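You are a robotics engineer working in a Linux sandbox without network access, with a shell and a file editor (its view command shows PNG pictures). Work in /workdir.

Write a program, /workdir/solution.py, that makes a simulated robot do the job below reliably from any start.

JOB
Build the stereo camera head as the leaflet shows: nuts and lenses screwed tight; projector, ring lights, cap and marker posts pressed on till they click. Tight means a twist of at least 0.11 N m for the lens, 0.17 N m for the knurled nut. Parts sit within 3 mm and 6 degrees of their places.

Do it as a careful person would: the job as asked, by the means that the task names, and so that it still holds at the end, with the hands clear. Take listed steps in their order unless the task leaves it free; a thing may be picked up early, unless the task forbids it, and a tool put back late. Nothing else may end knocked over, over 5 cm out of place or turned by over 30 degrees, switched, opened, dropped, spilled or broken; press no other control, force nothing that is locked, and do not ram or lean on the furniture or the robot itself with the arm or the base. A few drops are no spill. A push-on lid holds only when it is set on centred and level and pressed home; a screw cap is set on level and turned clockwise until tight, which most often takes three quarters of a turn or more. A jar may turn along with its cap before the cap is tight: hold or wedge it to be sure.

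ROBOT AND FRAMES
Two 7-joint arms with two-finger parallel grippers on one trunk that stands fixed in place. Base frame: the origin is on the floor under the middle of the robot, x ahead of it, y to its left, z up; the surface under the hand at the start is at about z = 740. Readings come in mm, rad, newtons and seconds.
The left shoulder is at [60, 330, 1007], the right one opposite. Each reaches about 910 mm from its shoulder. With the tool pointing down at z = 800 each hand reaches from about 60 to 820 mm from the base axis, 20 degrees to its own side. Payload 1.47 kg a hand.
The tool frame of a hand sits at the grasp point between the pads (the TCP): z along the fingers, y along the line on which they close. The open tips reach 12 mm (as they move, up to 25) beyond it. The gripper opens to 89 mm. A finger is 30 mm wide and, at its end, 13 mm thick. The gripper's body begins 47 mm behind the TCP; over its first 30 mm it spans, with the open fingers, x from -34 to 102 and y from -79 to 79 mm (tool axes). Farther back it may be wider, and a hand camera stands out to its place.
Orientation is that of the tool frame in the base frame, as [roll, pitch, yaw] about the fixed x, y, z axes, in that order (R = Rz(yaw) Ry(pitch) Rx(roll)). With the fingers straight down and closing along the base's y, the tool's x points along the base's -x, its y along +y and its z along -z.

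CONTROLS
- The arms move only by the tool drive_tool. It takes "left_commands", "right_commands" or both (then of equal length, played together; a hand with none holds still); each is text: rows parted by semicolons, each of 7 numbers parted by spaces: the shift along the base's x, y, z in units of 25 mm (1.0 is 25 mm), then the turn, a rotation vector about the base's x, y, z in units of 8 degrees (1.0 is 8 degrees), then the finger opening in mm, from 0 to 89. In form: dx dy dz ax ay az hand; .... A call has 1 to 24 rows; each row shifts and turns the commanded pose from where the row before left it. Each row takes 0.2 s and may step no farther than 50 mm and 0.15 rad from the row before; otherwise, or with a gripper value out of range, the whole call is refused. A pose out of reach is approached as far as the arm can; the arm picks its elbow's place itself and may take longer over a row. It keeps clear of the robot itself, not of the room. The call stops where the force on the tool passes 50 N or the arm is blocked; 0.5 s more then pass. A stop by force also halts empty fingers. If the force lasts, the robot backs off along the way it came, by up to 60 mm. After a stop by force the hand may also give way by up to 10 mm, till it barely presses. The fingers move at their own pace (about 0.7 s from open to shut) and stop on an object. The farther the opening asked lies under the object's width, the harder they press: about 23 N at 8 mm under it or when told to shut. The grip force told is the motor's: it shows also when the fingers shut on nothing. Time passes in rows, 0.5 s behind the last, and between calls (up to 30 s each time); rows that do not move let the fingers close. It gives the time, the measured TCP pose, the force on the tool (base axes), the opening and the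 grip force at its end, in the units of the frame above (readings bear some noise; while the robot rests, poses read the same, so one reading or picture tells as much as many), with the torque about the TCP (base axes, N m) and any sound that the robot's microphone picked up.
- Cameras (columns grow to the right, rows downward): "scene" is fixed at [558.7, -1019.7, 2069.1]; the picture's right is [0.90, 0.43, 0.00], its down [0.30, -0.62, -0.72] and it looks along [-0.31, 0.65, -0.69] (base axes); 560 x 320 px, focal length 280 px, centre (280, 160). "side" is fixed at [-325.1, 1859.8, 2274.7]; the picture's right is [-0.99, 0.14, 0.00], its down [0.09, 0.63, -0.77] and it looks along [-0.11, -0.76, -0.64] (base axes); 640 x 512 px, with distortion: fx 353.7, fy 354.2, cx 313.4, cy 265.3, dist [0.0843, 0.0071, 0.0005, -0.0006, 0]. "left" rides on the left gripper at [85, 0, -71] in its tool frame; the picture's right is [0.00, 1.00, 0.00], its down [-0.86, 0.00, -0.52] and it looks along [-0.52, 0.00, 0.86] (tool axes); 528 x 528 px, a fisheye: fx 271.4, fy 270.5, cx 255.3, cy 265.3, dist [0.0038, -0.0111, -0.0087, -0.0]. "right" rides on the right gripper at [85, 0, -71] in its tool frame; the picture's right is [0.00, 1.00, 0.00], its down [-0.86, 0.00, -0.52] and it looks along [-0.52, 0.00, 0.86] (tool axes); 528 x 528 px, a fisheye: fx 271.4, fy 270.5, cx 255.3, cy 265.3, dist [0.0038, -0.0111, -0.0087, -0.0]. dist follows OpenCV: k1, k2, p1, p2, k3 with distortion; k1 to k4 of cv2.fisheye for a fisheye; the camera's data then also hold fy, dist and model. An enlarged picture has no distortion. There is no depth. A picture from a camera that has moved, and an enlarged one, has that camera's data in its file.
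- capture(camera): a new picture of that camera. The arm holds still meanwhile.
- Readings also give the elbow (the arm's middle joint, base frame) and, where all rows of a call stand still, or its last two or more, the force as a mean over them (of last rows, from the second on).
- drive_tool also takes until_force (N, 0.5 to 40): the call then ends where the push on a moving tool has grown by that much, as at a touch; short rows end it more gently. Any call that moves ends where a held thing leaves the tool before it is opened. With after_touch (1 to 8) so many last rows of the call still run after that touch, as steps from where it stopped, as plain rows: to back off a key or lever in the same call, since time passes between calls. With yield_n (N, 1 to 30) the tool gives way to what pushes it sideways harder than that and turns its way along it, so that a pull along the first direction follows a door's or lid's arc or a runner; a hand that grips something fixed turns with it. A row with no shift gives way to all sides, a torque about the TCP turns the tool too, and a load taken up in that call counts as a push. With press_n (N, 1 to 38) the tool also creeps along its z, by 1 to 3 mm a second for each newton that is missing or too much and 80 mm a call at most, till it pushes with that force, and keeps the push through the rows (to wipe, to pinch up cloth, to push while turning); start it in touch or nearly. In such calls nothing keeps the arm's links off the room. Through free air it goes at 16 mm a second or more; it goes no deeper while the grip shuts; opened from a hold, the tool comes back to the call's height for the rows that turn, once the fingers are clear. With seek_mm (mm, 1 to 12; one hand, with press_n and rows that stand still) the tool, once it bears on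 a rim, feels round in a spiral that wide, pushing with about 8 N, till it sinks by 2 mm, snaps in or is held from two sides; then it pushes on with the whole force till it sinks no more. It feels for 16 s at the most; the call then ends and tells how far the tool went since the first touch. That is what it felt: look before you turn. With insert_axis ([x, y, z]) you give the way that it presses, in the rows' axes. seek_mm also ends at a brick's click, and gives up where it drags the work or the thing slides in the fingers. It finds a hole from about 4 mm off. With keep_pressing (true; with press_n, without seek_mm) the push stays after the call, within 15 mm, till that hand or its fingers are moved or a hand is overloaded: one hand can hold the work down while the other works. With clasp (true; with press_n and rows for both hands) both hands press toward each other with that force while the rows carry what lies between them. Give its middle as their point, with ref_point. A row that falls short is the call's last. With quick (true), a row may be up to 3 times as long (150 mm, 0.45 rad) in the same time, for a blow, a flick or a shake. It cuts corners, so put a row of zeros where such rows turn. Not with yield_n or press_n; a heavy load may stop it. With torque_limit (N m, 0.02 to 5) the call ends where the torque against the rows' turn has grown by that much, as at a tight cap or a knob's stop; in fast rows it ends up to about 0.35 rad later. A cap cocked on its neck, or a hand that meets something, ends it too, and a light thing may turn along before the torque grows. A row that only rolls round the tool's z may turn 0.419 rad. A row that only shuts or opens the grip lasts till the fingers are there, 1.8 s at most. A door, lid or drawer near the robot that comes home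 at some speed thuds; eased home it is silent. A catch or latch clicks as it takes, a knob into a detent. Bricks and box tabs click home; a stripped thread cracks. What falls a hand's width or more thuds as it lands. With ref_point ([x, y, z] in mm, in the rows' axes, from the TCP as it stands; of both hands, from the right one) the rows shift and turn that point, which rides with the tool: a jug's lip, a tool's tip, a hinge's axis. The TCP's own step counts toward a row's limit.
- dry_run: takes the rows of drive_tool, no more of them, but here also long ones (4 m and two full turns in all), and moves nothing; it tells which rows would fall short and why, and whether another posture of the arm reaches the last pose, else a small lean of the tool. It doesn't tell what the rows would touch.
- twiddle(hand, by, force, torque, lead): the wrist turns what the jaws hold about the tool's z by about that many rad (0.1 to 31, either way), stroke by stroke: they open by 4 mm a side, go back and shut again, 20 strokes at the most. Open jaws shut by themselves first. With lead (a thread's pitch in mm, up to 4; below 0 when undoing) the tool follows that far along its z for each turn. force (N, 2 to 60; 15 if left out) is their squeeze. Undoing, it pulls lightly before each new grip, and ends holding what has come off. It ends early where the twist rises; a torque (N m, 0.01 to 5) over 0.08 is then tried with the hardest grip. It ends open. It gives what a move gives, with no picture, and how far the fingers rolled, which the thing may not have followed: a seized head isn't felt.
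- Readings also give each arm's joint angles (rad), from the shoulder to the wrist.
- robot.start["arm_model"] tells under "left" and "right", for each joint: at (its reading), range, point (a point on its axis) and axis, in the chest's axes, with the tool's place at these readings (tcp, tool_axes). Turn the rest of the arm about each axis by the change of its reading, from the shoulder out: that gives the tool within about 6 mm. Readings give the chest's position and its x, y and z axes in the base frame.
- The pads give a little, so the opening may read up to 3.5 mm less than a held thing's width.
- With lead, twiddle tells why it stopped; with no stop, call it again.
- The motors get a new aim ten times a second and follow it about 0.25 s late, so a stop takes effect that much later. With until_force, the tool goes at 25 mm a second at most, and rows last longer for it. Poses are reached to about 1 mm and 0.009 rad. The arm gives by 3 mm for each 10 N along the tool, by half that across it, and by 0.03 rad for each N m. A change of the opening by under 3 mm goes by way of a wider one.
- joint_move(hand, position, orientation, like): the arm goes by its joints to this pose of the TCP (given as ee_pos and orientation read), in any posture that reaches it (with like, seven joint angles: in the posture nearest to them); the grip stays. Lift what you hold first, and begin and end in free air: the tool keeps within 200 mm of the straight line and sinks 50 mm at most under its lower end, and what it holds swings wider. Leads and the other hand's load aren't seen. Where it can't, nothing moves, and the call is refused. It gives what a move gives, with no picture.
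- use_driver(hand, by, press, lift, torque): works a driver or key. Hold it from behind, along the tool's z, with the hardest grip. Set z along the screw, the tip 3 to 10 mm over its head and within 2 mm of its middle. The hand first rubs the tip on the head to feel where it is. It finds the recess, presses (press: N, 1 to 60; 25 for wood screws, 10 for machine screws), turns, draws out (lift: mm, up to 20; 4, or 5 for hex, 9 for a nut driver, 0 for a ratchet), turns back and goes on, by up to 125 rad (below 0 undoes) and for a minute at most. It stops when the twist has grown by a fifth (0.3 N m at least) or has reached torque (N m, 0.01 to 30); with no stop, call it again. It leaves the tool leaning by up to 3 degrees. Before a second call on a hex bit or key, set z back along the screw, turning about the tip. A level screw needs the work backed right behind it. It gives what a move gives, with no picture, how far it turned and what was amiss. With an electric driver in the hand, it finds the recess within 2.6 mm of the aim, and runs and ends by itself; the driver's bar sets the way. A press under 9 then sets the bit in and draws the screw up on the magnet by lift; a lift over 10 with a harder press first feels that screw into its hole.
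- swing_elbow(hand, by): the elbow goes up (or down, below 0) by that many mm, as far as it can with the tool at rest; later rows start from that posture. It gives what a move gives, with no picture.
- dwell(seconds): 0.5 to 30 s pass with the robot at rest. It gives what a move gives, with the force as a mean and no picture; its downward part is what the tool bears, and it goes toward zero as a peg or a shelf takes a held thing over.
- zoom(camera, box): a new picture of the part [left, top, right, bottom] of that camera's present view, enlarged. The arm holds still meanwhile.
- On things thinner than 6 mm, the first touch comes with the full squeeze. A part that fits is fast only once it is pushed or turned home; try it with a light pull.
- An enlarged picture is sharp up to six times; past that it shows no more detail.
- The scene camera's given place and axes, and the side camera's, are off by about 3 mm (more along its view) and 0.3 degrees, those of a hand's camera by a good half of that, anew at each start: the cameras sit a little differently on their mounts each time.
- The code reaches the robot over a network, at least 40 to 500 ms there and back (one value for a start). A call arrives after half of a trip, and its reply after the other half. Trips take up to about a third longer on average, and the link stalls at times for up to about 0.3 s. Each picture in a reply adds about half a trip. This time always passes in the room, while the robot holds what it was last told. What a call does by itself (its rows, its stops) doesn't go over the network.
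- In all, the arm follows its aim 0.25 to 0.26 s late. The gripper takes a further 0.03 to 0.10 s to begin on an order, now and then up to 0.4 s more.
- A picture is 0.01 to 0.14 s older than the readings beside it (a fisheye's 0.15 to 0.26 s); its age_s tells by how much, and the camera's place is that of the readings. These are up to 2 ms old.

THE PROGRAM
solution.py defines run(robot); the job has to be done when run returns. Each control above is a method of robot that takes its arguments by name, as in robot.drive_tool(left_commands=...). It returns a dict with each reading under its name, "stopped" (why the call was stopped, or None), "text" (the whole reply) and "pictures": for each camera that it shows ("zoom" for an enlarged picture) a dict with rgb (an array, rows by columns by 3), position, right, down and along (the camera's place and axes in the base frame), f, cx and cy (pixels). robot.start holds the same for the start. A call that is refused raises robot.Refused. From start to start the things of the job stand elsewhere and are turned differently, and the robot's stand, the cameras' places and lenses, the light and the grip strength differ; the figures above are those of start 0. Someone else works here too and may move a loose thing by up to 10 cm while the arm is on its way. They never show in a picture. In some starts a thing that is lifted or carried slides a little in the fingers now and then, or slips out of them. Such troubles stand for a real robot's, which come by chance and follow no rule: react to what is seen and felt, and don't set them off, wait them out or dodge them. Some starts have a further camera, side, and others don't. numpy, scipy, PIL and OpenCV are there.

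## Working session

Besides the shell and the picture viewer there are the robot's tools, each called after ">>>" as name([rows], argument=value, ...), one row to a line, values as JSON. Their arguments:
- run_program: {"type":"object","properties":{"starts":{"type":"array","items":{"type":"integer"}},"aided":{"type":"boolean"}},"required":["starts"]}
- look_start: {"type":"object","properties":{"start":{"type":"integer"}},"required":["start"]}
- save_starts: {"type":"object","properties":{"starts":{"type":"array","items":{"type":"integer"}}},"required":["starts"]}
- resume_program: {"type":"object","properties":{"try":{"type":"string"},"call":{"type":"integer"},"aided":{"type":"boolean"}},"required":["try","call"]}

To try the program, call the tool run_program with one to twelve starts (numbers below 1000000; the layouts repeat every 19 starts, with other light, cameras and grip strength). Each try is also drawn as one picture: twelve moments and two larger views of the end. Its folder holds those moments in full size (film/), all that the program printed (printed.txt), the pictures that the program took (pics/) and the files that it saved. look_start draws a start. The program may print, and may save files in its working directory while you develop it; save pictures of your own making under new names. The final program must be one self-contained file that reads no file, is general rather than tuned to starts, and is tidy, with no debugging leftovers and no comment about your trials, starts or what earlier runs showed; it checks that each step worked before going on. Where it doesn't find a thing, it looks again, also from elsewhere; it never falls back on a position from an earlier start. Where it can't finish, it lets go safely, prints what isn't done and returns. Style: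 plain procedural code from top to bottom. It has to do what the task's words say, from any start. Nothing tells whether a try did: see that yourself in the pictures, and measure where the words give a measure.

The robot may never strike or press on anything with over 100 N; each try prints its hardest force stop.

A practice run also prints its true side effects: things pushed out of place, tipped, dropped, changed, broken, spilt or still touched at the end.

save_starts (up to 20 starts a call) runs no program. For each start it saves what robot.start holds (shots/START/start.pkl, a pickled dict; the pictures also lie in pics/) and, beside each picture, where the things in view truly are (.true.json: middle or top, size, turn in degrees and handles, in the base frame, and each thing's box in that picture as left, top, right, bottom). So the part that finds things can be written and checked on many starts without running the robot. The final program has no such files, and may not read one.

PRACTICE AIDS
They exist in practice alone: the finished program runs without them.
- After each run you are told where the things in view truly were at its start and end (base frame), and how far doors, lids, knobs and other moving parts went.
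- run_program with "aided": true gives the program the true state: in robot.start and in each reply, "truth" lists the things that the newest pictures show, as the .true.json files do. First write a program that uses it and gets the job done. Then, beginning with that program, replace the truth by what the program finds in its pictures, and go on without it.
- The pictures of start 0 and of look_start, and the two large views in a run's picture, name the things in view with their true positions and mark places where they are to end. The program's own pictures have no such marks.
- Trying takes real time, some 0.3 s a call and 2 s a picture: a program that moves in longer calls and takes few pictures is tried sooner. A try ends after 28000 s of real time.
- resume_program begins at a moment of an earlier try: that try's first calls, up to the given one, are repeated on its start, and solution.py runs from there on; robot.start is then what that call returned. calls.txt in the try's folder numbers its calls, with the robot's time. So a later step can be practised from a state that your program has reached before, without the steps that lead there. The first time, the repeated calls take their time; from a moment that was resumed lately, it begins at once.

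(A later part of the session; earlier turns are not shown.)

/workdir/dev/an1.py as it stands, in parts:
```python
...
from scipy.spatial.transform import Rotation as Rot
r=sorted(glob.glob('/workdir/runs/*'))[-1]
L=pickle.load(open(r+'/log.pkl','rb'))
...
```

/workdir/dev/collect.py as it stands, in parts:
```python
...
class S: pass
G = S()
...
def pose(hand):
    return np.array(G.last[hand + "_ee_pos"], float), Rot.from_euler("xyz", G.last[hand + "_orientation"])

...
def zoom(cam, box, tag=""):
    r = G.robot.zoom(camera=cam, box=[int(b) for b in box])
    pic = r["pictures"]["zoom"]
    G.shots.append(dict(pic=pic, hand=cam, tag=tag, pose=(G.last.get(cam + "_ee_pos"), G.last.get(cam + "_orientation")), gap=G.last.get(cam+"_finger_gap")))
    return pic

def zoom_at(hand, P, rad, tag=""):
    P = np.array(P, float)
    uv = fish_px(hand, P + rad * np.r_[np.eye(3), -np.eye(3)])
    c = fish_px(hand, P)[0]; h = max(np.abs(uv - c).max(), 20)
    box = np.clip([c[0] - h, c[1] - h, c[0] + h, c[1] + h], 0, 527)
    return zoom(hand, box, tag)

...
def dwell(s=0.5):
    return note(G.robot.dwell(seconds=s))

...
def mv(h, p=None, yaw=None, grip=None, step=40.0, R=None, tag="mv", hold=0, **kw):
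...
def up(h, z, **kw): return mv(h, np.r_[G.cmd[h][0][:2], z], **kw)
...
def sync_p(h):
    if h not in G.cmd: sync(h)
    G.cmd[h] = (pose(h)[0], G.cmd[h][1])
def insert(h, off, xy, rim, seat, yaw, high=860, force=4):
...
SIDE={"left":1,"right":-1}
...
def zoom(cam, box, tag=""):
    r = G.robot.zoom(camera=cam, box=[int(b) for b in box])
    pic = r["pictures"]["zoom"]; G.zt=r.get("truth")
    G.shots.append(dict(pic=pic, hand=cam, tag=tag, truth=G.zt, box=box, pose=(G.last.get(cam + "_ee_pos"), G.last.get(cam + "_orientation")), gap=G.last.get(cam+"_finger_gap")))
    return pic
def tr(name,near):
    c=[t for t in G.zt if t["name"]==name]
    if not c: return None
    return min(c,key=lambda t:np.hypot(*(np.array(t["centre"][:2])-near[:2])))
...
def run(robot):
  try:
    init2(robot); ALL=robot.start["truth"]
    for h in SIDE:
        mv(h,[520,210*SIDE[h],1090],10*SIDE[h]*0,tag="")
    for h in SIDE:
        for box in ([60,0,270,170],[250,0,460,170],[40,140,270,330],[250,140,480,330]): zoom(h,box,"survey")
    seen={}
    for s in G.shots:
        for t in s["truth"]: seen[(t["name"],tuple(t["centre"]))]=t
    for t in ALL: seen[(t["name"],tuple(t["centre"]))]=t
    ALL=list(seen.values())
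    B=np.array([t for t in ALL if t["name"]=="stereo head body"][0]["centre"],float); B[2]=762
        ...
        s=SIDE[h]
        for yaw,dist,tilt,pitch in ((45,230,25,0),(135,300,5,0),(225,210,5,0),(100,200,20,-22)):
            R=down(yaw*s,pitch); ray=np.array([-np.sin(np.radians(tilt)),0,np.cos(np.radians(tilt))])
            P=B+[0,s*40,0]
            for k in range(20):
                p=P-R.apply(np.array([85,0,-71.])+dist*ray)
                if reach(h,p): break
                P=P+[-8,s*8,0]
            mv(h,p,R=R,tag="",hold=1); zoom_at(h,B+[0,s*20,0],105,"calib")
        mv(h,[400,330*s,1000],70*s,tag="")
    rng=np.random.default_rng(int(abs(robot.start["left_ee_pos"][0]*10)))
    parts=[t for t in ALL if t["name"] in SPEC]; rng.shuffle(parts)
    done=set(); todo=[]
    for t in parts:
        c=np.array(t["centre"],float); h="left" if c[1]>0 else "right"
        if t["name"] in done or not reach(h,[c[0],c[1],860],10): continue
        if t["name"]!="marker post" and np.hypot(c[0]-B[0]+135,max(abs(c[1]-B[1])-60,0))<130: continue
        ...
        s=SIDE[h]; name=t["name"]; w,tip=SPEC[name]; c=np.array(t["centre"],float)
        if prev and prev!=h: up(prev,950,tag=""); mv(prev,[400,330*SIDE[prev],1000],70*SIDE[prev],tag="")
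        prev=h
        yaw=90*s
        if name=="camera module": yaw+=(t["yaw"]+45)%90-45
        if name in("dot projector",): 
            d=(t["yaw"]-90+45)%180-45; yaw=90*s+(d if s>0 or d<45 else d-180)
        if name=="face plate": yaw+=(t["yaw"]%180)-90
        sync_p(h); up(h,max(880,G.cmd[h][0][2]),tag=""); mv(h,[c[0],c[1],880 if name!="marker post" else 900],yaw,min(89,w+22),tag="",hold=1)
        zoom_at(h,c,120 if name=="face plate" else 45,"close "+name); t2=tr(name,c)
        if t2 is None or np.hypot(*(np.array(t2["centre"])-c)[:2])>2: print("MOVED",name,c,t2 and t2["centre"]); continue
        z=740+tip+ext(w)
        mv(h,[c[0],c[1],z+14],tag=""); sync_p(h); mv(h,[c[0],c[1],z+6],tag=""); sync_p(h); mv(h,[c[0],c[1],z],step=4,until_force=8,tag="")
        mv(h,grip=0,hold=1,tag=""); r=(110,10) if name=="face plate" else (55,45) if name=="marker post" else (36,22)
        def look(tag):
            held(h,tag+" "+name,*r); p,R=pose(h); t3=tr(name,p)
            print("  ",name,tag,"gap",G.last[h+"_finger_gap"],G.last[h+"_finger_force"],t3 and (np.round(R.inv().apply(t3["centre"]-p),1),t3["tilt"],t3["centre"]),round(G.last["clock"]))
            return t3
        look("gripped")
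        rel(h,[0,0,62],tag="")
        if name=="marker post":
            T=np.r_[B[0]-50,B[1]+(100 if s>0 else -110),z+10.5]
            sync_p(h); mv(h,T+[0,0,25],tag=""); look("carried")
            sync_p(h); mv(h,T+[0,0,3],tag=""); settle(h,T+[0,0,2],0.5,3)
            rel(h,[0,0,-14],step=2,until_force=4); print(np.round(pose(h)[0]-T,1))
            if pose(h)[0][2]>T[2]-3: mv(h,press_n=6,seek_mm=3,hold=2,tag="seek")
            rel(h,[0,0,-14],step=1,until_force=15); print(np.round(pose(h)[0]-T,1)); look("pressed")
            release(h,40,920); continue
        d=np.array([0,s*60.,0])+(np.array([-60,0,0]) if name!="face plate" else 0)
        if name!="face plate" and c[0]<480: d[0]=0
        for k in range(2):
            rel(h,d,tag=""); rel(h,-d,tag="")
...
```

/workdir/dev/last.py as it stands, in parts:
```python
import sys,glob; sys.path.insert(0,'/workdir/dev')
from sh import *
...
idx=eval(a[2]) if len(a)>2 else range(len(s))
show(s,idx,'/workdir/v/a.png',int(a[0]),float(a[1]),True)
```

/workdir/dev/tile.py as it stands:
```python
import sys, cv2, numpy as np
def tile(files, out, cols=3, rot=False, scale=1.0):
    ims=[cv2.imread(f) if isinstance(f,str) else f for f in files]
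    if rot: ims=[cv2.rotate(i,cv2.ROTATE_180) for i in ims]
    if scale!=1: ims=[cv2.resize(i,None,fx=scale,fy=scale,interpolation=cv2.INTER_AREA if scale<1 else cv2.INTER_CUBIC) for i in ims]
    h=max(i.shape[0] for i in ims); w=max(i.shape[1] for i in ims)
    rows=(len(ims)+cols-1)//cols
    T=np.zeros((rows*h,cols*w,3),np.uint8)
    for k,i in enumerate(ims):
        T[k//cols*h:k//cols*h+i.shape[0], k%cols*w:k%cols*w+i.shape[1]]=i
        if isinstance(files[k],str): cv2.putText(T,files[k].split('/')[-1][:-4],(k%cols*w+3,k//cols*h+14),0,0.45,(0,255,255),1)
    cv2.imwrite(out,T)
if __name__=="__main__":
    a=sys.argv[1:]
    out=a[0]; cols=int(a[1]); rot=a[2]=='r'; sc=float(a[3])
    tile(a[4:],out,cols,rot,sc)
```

>>> run_program(starts=[1,2,3], aided=true)

```text
start 1: the program ran to its end; ended at 186 s after 158 calls; force stops 0; side effects: none; picture: runs/018_start1/film.png
truly, at the start (base frame, mm): face plate middle [696.0, -49.0, 744.0], turned -95.0 degrees; camera module middle [573.0, 181.0, 761.0], turned -66.0 degrees; camera module middle [539.0, -236.0, 761.0], turned -160.0 degrees; dot projector middle [388.0, 311.0, 765.0], turned 79.0 degrees; diffuser cap middle [450.0, -119.0, 746.0], turned 88.0 degrees; lens middle [619.0, 255.0, 759.0], turned -58.0 degrees; ring light middle [465.0, 245.0, 747.0], turned 0.0 degrees; knurled nut middle [763.0, 245.0, 748.0], turned 171.0 degrees; lens middle [569.0, -413.0, 759.0], turned -94.0 degrees; ring light middle [696.0, -261.0, 747.0], turned 68.0 degrees; knurled nut middle [459.0, -218.0, 748.0], turned 133.0 degrees; marker post middle [410.0, 50.0, 789.0], turned 90.0 degrees; marker post middle [410.0, -10.0, 789.0], turned 90.0 degrees; marker post middle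 [410.0, -70.0, 789.0], turned 90.0 degrees; stereo head body middle [545.0, -10.0, 767.0], turned -90.0 degrees
truly, at the end (base frame, mm): face plate middle [694.0, -49.0, 744.0], turned -95.0 degrees; camera module middle [573.0, 181.0, 761.0], turned -66.0 degrees; camera module middle [538.0, -236.0, 761.0], turned -160.0 degrees; dot projector middle [386.0, 310.0, 765.0], turned 79.0 degrees; diffuser cap middle [450.0, -119.0, 746.0], turned 88.0 degrees; lens middle [621.0, 255.0, 759.0], turned -58.0 degrees; ring light middle [466.0, 245.0, 747.0], turned 0.0 degrees; knurled nut middle [763.0, 245.0, 748.0], turned 171.0 degrees; lens middle [569.0, -413.0, 759.0], turned -94.0 degrees; ring light middle [696.0, -261.0, 747.0], turned 68.0 degrees; knurled nut middle [457.0, -283.0, 748.0], turned 119.0 degrees; marker post middle [495.0, 90.0, 789.0], turned 90.0 degrees; marker post middle [410.0, -10.0, 789.0], turned 90.0 degrees; marker post middle [410.0, -70.0, 789.0], turned 90.0 degrees; stereo head body middle [545.0, -10.0, 767.0], turned -90.0 degrees; yellow plug middle [572.0, -508.0, 746.0], turned 0.0 degrees
   ring light gripped gap 53.9 27.6 (array([-0.8, -0.2, 17.5]), 0, [466.0, 245.0, 747.0]) 54
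   ring light carried gap 53.9 28.0 (array([-1.2, -0.6, 17.5]), 0, [467.0, 243.0, 811.0]) 59
   lens gripped gap 32.1 28.1 (array([-0.1,  0.3, 21. ]), 0, [620.0, 254.0, 760.0]) 73
   lens carried gap 32.1 27.5 (array([ 0.2,  0.5, 21.7]), 0, [621.0, 253.0, 822.0]) 79
   dot projector gripped gap 35.6 27.8 (array([-0.1, -0. , 13.6]), 0, [387.0, 311.0, 765.0]) 92
   dot projector carried gap 35.6 27.8 (array([ 0.1,  0.1, 14.9]), 0, [385.0, 311.0, 826.0]) 98
   marker post gripped gap 17.7 28.2 (array([ 0.4,  0.1, 42.4]), 0, [410.0, 50.0, 789.0]) 112
   marker post carried gap 17.7 28.3 (array([ 0.4, -0.2, 42.6]), 1, [496.0, 91.0, 823.0]) 114
   settled 2 [-0.1  0.7 -0.6]
120 mv l [495.1  90.1 831.5] F[-1.8, 1.6, -0.4] T[-0.01, -0.07, 0.0] gap 17.7/28.1 J7 -1.089 {'stopped': 'stopped in row 7 (left hand): the force on the tool changed by as much as was asked; the commanded pose now li', 'heard': 'snap'}
[  0.1   0.1 -10.2]
123 mv l [495.1  90.2 831.5] F[-1.2, 2.6, 1.5] T[-0.05, -0.01, 0.02] gap 17.7/28.0 J7 -1.089 {'stopped': 'stopped in row 9 (left hand): the force on the tool changed by as much as was asked; the commanded pose now li'}
[  0.1   0.2 -10.2]
   marker post pressed gap 17.7 28.0 (array([ 0.2,  0. , 42.5]), 0, [495.0, 90.0, 789.0]) 123
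124 open l [495.8  90.7 831.2] F[0.7, 0.0, 0.3] T[-0.02, -0.02, 0.01] gap 40.3/0.1 J7 -1.091 
   knurled nut gripped gap 24.6 27.8 (array([-0.5,  0.2, 21.8]), 0, [459.0, -218.0, 749.0]) 136
142  r [ 458.4 -235.1  833.9] F[0.6, 2.3, -0.4] T[-0.19, 0.0, 0.01] gap 0.0/21.1 J7 -1.37 {'stopped': 'stopped in row 2 (right hand): the held thing left the tool; the commanded pose is now the measured one'}
   knurled nut carried gap 0.0 21.1 (array([-47.9,  -1.6,  85.9]), 0, [457.0, -283.0, 748.0]) 142
   face plate gripped gap 58.2 27.5 (array([-0.4, -0. , 18.3]), 0, [696.0, -49.0, 744.0]) 153
   face plate carried gap 58.2 27.6 (array([-0.2, -0.4, 17.9]), 0, [695.0, -49.0, 807.0]) 159
   camera module gripped gap 36.0 27.9 (array([ 0.3,  0.1, 18.7]), 0, [539.0, -236.0, 761.0]) 174
   camera module carried gap 36.0 28.0 (array([ 0.2, -0. , 18.3]), 0, [538.0, -235.0, 823.0]) 180

start 2: the program ran to its end; ended at 257 s after 176 calls; force stops 0; side effects: none; picture: runs/018_start2/film.png
truly, at the start (base frame, mm): face plate middle [617.0, -70.0, 744.0], turned 92.0 degrees; camera module middle [362.0, 140.0, 761.0], turned -52.0 degrees; camera module middle [458.0, -305.0, 761.0], turned 78.0 degrees; dot projector middle [643.0, 110.0, 765.0], turned 36.0 degrees; diffuser cap middle [364.0, -420.0, 746.0], turned 129.0 degrees; lens middle [439.0, 184.0, 759.0], turned -12.0 degrees; ring light middle [705.0, 193.0, 747.0], turned -118.0 degrees; knurled nut middle [447.0, 118.0, 748.0], turned 156.0 degrees; lens middle [535.0, -321.0, 759.0], turned -46.0 degrees; ring light middle [657.0, -268.0, 747.0], turned 152.0 degrees; knurled nut middle [656.0, -368.0, 748.0], turned 141.0 degrees; marker post middle [360.0, -50.0, 789.0], turned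 90.0 degrees; marker post middle [360.0, -110.0, 789.0], turned 90.0 degrees; marker post middle [360.0, -170.0, 789.0], turned 90.0 degrees; stereo head body middle [495.0, -110.0, 767.0], turned -90.0 degrees
truly, at the end (base frame, mm): face plate middle [617.0, -71.0, 744.0], turned 92.0 degrees; camera module middle [362.0, 141.0, 761.0], turned -52.0 degrees; camera module middle [458.0, -305.0, 761.0], turned 78.0 degrees; dot projector middle [644.0, 108.0, 765.0], turned 36.0 degrees; diffuser cap middle [365.0, -421.0, 746.0], turned 129.0 degrees; lens middle [439.0, 184.0, 759.0], turned -12.0 degrees; ring light middle [705.0, 193.0, 747.0], turned -118.0 degrees; knurled nut middle [447.0, 118.0, 748.0], turned 160.0 degrees; lens middle [537.0, -321.0, 759.0], turned -46.0 degrees; ring light middle [657.0, -268.0, 747.0], turned 152.0 degrees; knurled nut middle [656.0, -368.0, 748.0], turned 141.0 degrees; marker post middle [445.0, -220.0, 789.0], turned 90.0 degrees; marker post middle [360.0, -110.0, 789.0], turned 90.0 degrees; marker post middle [360.0, -170.0, 789.0], turned 90.0 degrees; stereo head body middle [495.0, -110.0, 767.0], turned -90.0 degrees; leaflet middle [828.0, -115.0, 873.0], turned -92.0 degrees
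   knurled nut gripped gap 24.5 28.2 (array([-1.2,  0. , 20.7]), 1, [446.0, 118.0, 749.0]) 62
   knurled nut carried gap 24.5 27.7 (array([-2.4, -0.2, 21. ]), 1, [447.0, 116.0, 808.0]) 70
   dot projector gripped gap 36.2 28.0 (array([-0.8,  0.2, 13.7]), 0, [644.0, 110.0, 765.0]) 88
   dot projector carried gap 36.2 27.9 (array([-1.7,  0.1, 13.9]), 0, [644.0, 110.0, 827.0]) 96
   ring light gripped gap 54.0 27.3 (array([-1.7,  0.2, 16.4]), 0, [704.0, 193.0, 747.0]) 115
   ring light carried gap 54.0 27.8 (array([-1.4,  0.2, 16.7]), 0, [706.0, 190.0, 807.0]) 123
   camera module gripped gap 36.2 28.1 (array([-0.1,  0.2, 18.3]), 0, [362.0, 140.0, 761.0]) 141
   camera module carried gap 36.2 28.4 (array([ 0.4, -0.3, 17.3]), 0, [361.0, 139.0, 822.0]) 148
   lens gripped gap 31.4 28.3 (array([-0.3, -0.3, 21.4]), 0, [535.0, -320.0, 760.0]) 168
   lens carried gap 31.4 27.7 (array([ 0. , -0.1, 21.3]), 0, [534.0, -321.0, 822.0]) 176
   diffuser cap gripped gap 28.9 28.0 (array([-0.3, -0.5, 19.1]), 0, [363.0, -420.0, 747.0]) 194
   diffuser cap carried gap 28.9 27.8 (array([ 0.2, -0.5, 20.3]), 0, [361.0, -420.0, 806.0]) 201
   face plate gripped gap 58.1 28.2 (array([ 0.3,  0.2, 18.9]), 0, [617.0, -70.0, 744.0]) 218
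   face plate carried gap 58.1 27.7 (array([ 0. , -0.9, 18.4]), 0, [616.0, -72.0, 811.0]) 226
   marker post gripped gap 17.5 27.6 (array([ 0.8, -0.3, 41.7]), 0, [360.0, -50.0, 789.0]) 242
   marker post carried gap 17.5 27.4 (array([ 1.1, -0.6, 42.5]), 0, [442.0, -220.0, 825.0]) 245
   settled 1 [ 0.1  0.4 -0.4]
251 mv r [ 445.  -220.8  830.8] F[1.2, 0.8, 0.7] T[-0.03, -0.05, 0.02] gap 17.5/27.9 J7 -1.29 {'stopped': 'stopped in row 7 (right hand): the force on the tool changed by as much as was asked; the commanded pose now l', 'heard': 'snap'}
[  0.   -0.8 -10.9]
253 mv r [ 445.  -220.9  830.8] F[-0.4, 0.1, 0.9] T[-0.05, 0.05, 0.03] gap 17.5/28.6 J7 -1.295 {'stopped': 'stopped in row 5 (right hand): the force on the tool changed by as much as was asked; the commanded pose now l'}
[  0.   -0.9 -10.9]
   marker post pressed gap 17.5 28.6 (array([ 1.1,  0.1, 41.8]), 0, [445.0, -220.0, 789.0]) 253
255 open r [ 445.  -220.8  830.8] F[0.4, -0.3, -1.0] T[0.01, 0.01, 0.01] gap 40.4/0.1 J7 -1.295

start 3: the program ran to its end; ended at 197 s after 154 calls; force stops 1, the hardest at 50 N; side effects: none; picture: runs/018_start3/film.png
truly, at the start (base frame, mm): face plate middle [736.0, 71.0, 744.0], turned -78.0 degrees; camera module middle [476.0, 245.0, 761.0], turned -76.0 degrees; camera module middle [494.0, -229.0, 761.0], turned -55.0 degrees; dot projector middle [512.0, 363.0, 765.0], turned -70.0 degrees; diffuser cap middle [731.0, -155.0, 746.0], turned 158.0 degrees; lens middle [550.0, 235.0, 759.0], turned 8.0 degrees; ring light middle [651.0, 305.0, 747.0], turned 72.0 degrees; knurled nut middle [729.0, 264.0, 748.0], turned -154.0 degrees; lens middle [765.0, -224.0, 759.0], turned 133.0 degrees; ring light middle [536.0, -368.0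, 747.0], turned 34.0 degrees; knurled nut middle [527.0, -139.0, 748.0], turned -88.0 degrees; marker post middle [460.0, 100.0, 789.0], turned 90.0 degrees; marker post middle [460.0, 40.0, 789.0], turned 90.0 degrees; marker post middle [460.0, -20.0, 789.0], turned 90.0 degrees; stereo head body middle [595.0, 40.0, 767.0], turned -90.0 degrees
truly, at the end (base frame, mm): face plate middle [736.0, 71.0, 744.0], turned -78.0 degrees; camera module middle [476.0, 245.0, 761.0], turned -76.0 degrees; camera module middle [494.0, -229.0, 761.0], turned -55.0 degrees; dot projector middle [435.0, 346.0, 765.0], turned -71.0 degrees; diffuser cap middle [730.0, -155.0, 746.0], turned 158.0 degrees; lens middle [550.0, 236.0, 759.0], turned 8.0 degrees; ring light middle [651.0, 305.0, 747.0], turned 72.0 degrees; knurled nut middle [729.0, 264.0, 748.0], turned -154.0 degrees; lens middle [765.0, -224.0, 759.0], turned 133.0 degrees; ring light middle [535.0, -368.0, 747.0], turned 34.0 degrees; knurled nut middle [529.0, -139.0, 748.0], turned -89.0 degrees; marker post middle [460.0, 100.0, 789.0], turned 90.0 degrees; marker post middle [460.0, 40.0, 789.0], turned 90.0 degrees; marker post middle [545.0, -70.0, 789.0], turned 90.0 degrees; stereo head body middle [595.0, 40.0, 767.0], turned -90.0 degrees; leaflet middle [932.0, 27.0, 873.0], turned -86.0 degrees
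54  l [515.  364.1 810.7] F[0.8, -0.4, -0.3] T[0.03, 0.01, 0.0] gap 61.8/0.0 J7 -1.796 {'stopped': 'stopped in row 3 (left hand): the force on the tool passed its limit at 50 N (the readings are from after the ', 'stops so far': '1, the hardest at 50 N'}
   dot projector gripped gap 0.0 21.2 (array([-9.7, 77.1, 15.3]), 0, [435.0, 346.0, 765.0]) 58
   dot projector carried gap 0.0 20.5 (array([-8.2, 75.8, 76. ]), 0, [435.0, 346.0, 765.0]) 63
   lens gripped gap 31.5 27.7 (array([ 0.5, -0. , 21.1]), 0, [550.0, 235.0, 760.0]) 73
   lens carried gap 31.5 28.2 (array([ 0.2, -0.2, 21. ]), 0, [551.0, 237.0, 822.0]) 80
   camera module gripped gap 36.1 28.0 (array([-0.4, -0.3, 18.4]), 0, [494.0, -229.0, 761.0]) 97
   camera module carried gap 36.1 27.8 (array([ 0.3, -0.2, 19.4]), 0, [492.0, -228.0, 821.0]) 104
   knurled nut gripped gap 23.8 28.0 (array([-0.1, -0.2, 22.2]), 1, [528.0, -139.0, 749.0]) 118
   knurled nut carried gap 23.8 28.2 (array([ 0.1,  0.2, 22.8]), 0, [529.0, -138.0, 810.0]) 125
   ring light gripped gap 54.1 27.8 (array([-0.6,  0.2, 17.1]), 0, [536.0, -368.0, 747.0]) 140
   ring light carried gap 54.1 27.8 (array([ 1. ,  0.1, 17.8]), 0, [536.0, -366.0, 810.0]) 146
   diffuser cap gripped gap 28.6 27.8 (array([ 0. , -0.1, 18.7]), 0, [730.0, -155.0, 747.0]) 161
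   diffuser cap carried gap 28.6 27.9 (array([-0.4, -0. , 18.3]), 0, [729.0, -155.0, 809.0]) 169
   marker post gripped gap 17.5 27.7 (array([-0.7,  0.1, 43.1]), 0, [460.0, -20.0, 789.0]) 183
   marker post carried gap 17.7 27.7 (array([-1.3, -0.5, 43.4]), 0, [547.0, -70.0, 825.0]) 186
   settled 1 [-0.1 -0.3  0.7]
191 mv r [545.1 -69.5 832.3] F[-0.4, -0.9, 1.1] T[-0.02, -0.01, 0.0] gap 17.7/28.4 J7 -1.056 {'stopped': 'stopped in row 7 (right hand): the force on the tool changed by as much as was asked; the commanded pose now l', 'heard': 'snap', 'stops so far': '1, the hardest at 50 N'}
[ 0.1  0.5 -9.4]
193 mv r [545.2 -69.4 832.3] F[-0.4, 0.4, 0.8] T[0.02, -0.01, -0.02] gap 17.7/27.7 J7 -1.056 {'stopped': 'stopped in row 9 (right hand): the force on the tool changed by as much as was asked; the commanded pose now l', 'stops so far': '1, the hardest at 50 N'}
[ 0.2  0.6 -9.4]
   marker post pressed gap 17.7 27.7 (array([-0.7,  0. , 43.3]), 0, [545.0, -70.0, 789.0]) 193
196 open r [545.2 -69.4 832.3] F[-0.1, 0.9, -0.5] T[0.0, 0.02, -0.03] gap 40.5/0.0 J7 -1.056 {'stops so far': '1, the hardest at 50 N'}
```

```bash
cd /workdir; ls runs | tail -3
```

```text
018_start1
018_start2
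018_start3
```

```bash
cd /workdir; cat > dev/sh.py <<'EOF'
import pickle, sys, cv2, numpy as np, os
sys.path.insert(0,'/workdir/dev')
from tile import tile
def load(run):
    if os.path.exists(f'{run}/data.pkl'): return pickle.load(open(f'{run}/data.pkl','rb'))['shots']
    return pickle.load(open(f'{run}/shots.pkl','rb'))
def bgr(s): return np.ascontiguousarray(s['pic']['rgb'][:,:,::-1])
def show(shots, idx, out, cols=3, scale=1.0, rot=False):
    ims=[]
    for i in idx:
        im=bgr(shots[i]).copy()
        if rot: im=cv2.rotate(im,cv2.ROTATE_180)
        im=cv2.copyMakeBorder(im,0,528-im.shape[0],0,528-im.shape[1],cv2.BORDER_CONSTANT)
        cv2.putText(im,f"{i} {shots[i]['tag']}",(3,24),0,0.8,(0,255,255),2); ims.append(im)
    tile(ims,out,cols,False,scale)
if __name__=="__main__":
    a=sys.argv[1:]; s=load('/workdir/runs/'+a[0])
    show(s,eval(a[3]) if len(a)>3 else range(len(s)),'/workdir/v/a.png',int(a[1]),float(a[2]),True)
EOF
python3 dev/sh.py 018_start3 5 0.6 'range(20)'
```

```text
(no output)
```

View /workdir/v/a.png

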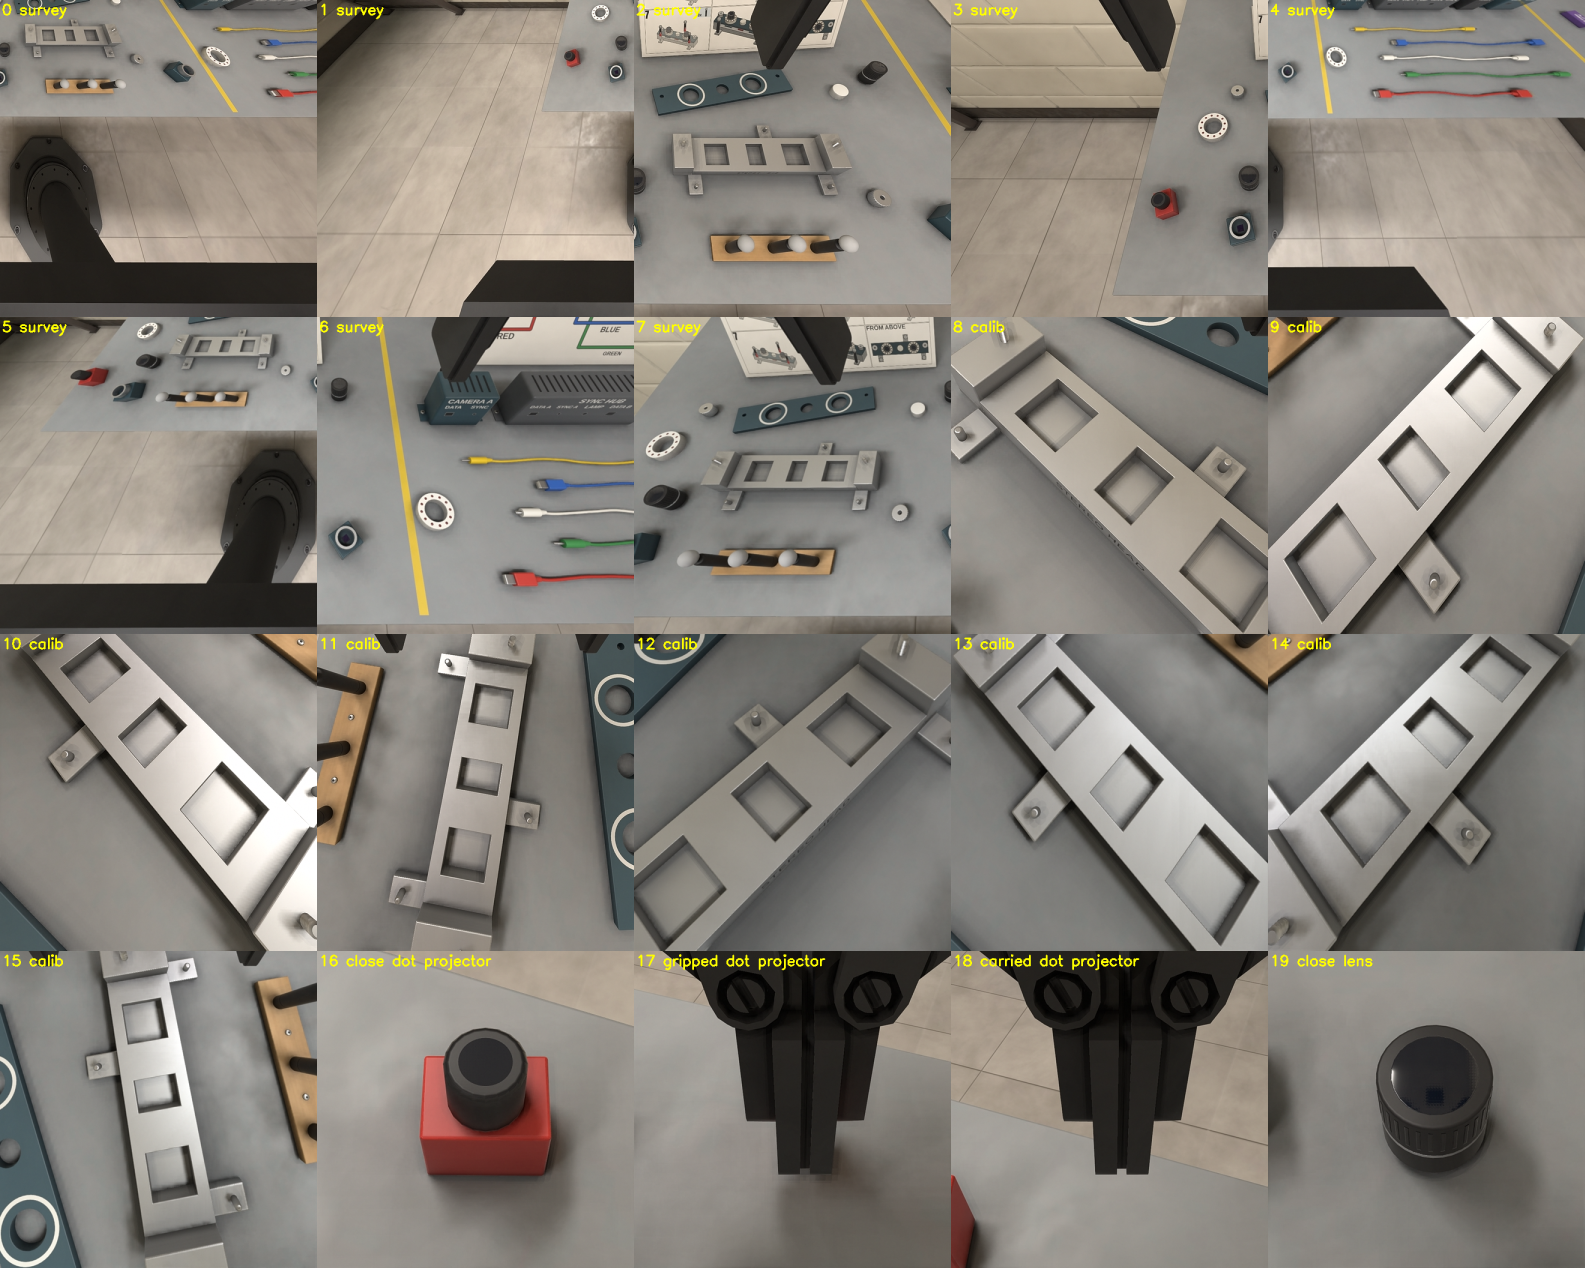

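```bash
cd /workdir; python3 - <<'EOF'
s=open('dev/collect.py').read()
a=s.index('    for h in SIDE:\n        mv(h,[520,210'); b=s.index('    seen={}')
s=s[:a]+'''    for x in (315,575):
        for h in SIDE: mv(h,[x,205*SIDE[h],1120],10*SIDE[h],tag="")
        for h in SIDE:
            for box in ([75,110,278,300],[232,110,435,300]): zoom(h,box,"survey")
'''+s[b:]
s=s.replace('''mv(h,[c[0],c[1],880 if name!="marker post" else 900],yaw,min(89,w+22),tag="",hold=1)''','''mv(h,[c[0],c[1],880 if name!="marker post" else 900],yaw,min(89,w+22),tag="")
        up(h,828 if name!="marker post" else 870,step=15,hold=1,tag="")''')
s=s.replace('''mv(h,[c[0],c[1],z+14],tag=""); sync_p(h); mv(h,[c[0],c[1],z+6],tag=""); sync_p(h); mv(h,[c[0],c[1],z],step=4,until_force=8,tag="")''','''sync_p(h); mv(h,[c[0],c[1],z],step=10,until_force=8,tag="")
        if G.last["stopped"]: print("BLOCKED",name,pose(h)[0]-[c[0],c[1],z]); zoom_at(h,c,100,"blocked "+name); print(tr(name,c)); up(h,880,tag=""); continue''')
s=s.replace('''        look("carried")
        if G.last[h+"_finger_gap"]>5:''','''        mv(h,hold=10,tag="")
        look("carried")
        if G.last[h+"_finger_gap"]<5:
            up(h,900,grip=89,tag=""); dwell(2); zoom(h,[100,90,410,330],"dropped "+name); print("DROPPED",tr(name,c),pose(h)[0]); continue
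        if G.last[h+"_finger_gap"]>5:''')
s=s.replace('''        mv(h,p,R=R,tag="",hold=1); zoom_at(h,B+[0,s*20,0],105,"calib")''','''        mv(h,p,R=R,tag="",hold=1); zoom_at(h,B+[0,s*10,0],135,"calib")''')
s=s.replace('''            print("  ",name,tag,"gap"''','''            if tag=="gripped": G.ref=t3 and R.inv().apply(t3["centre"]-p)
            elif t3 is None or G.ref is None or t3["tilt"]>1 or np.abs(R.inv().apply(t3["centre"]-p)-G.ref).max()>1.6: print("  ",name,tag,G.ref,"gap"''')
open('solution.py','w').write(s); open('dev/collect.py','w').write(s)
EOF
python3 -m py_compile solution.py
```

```text
(no output)
```

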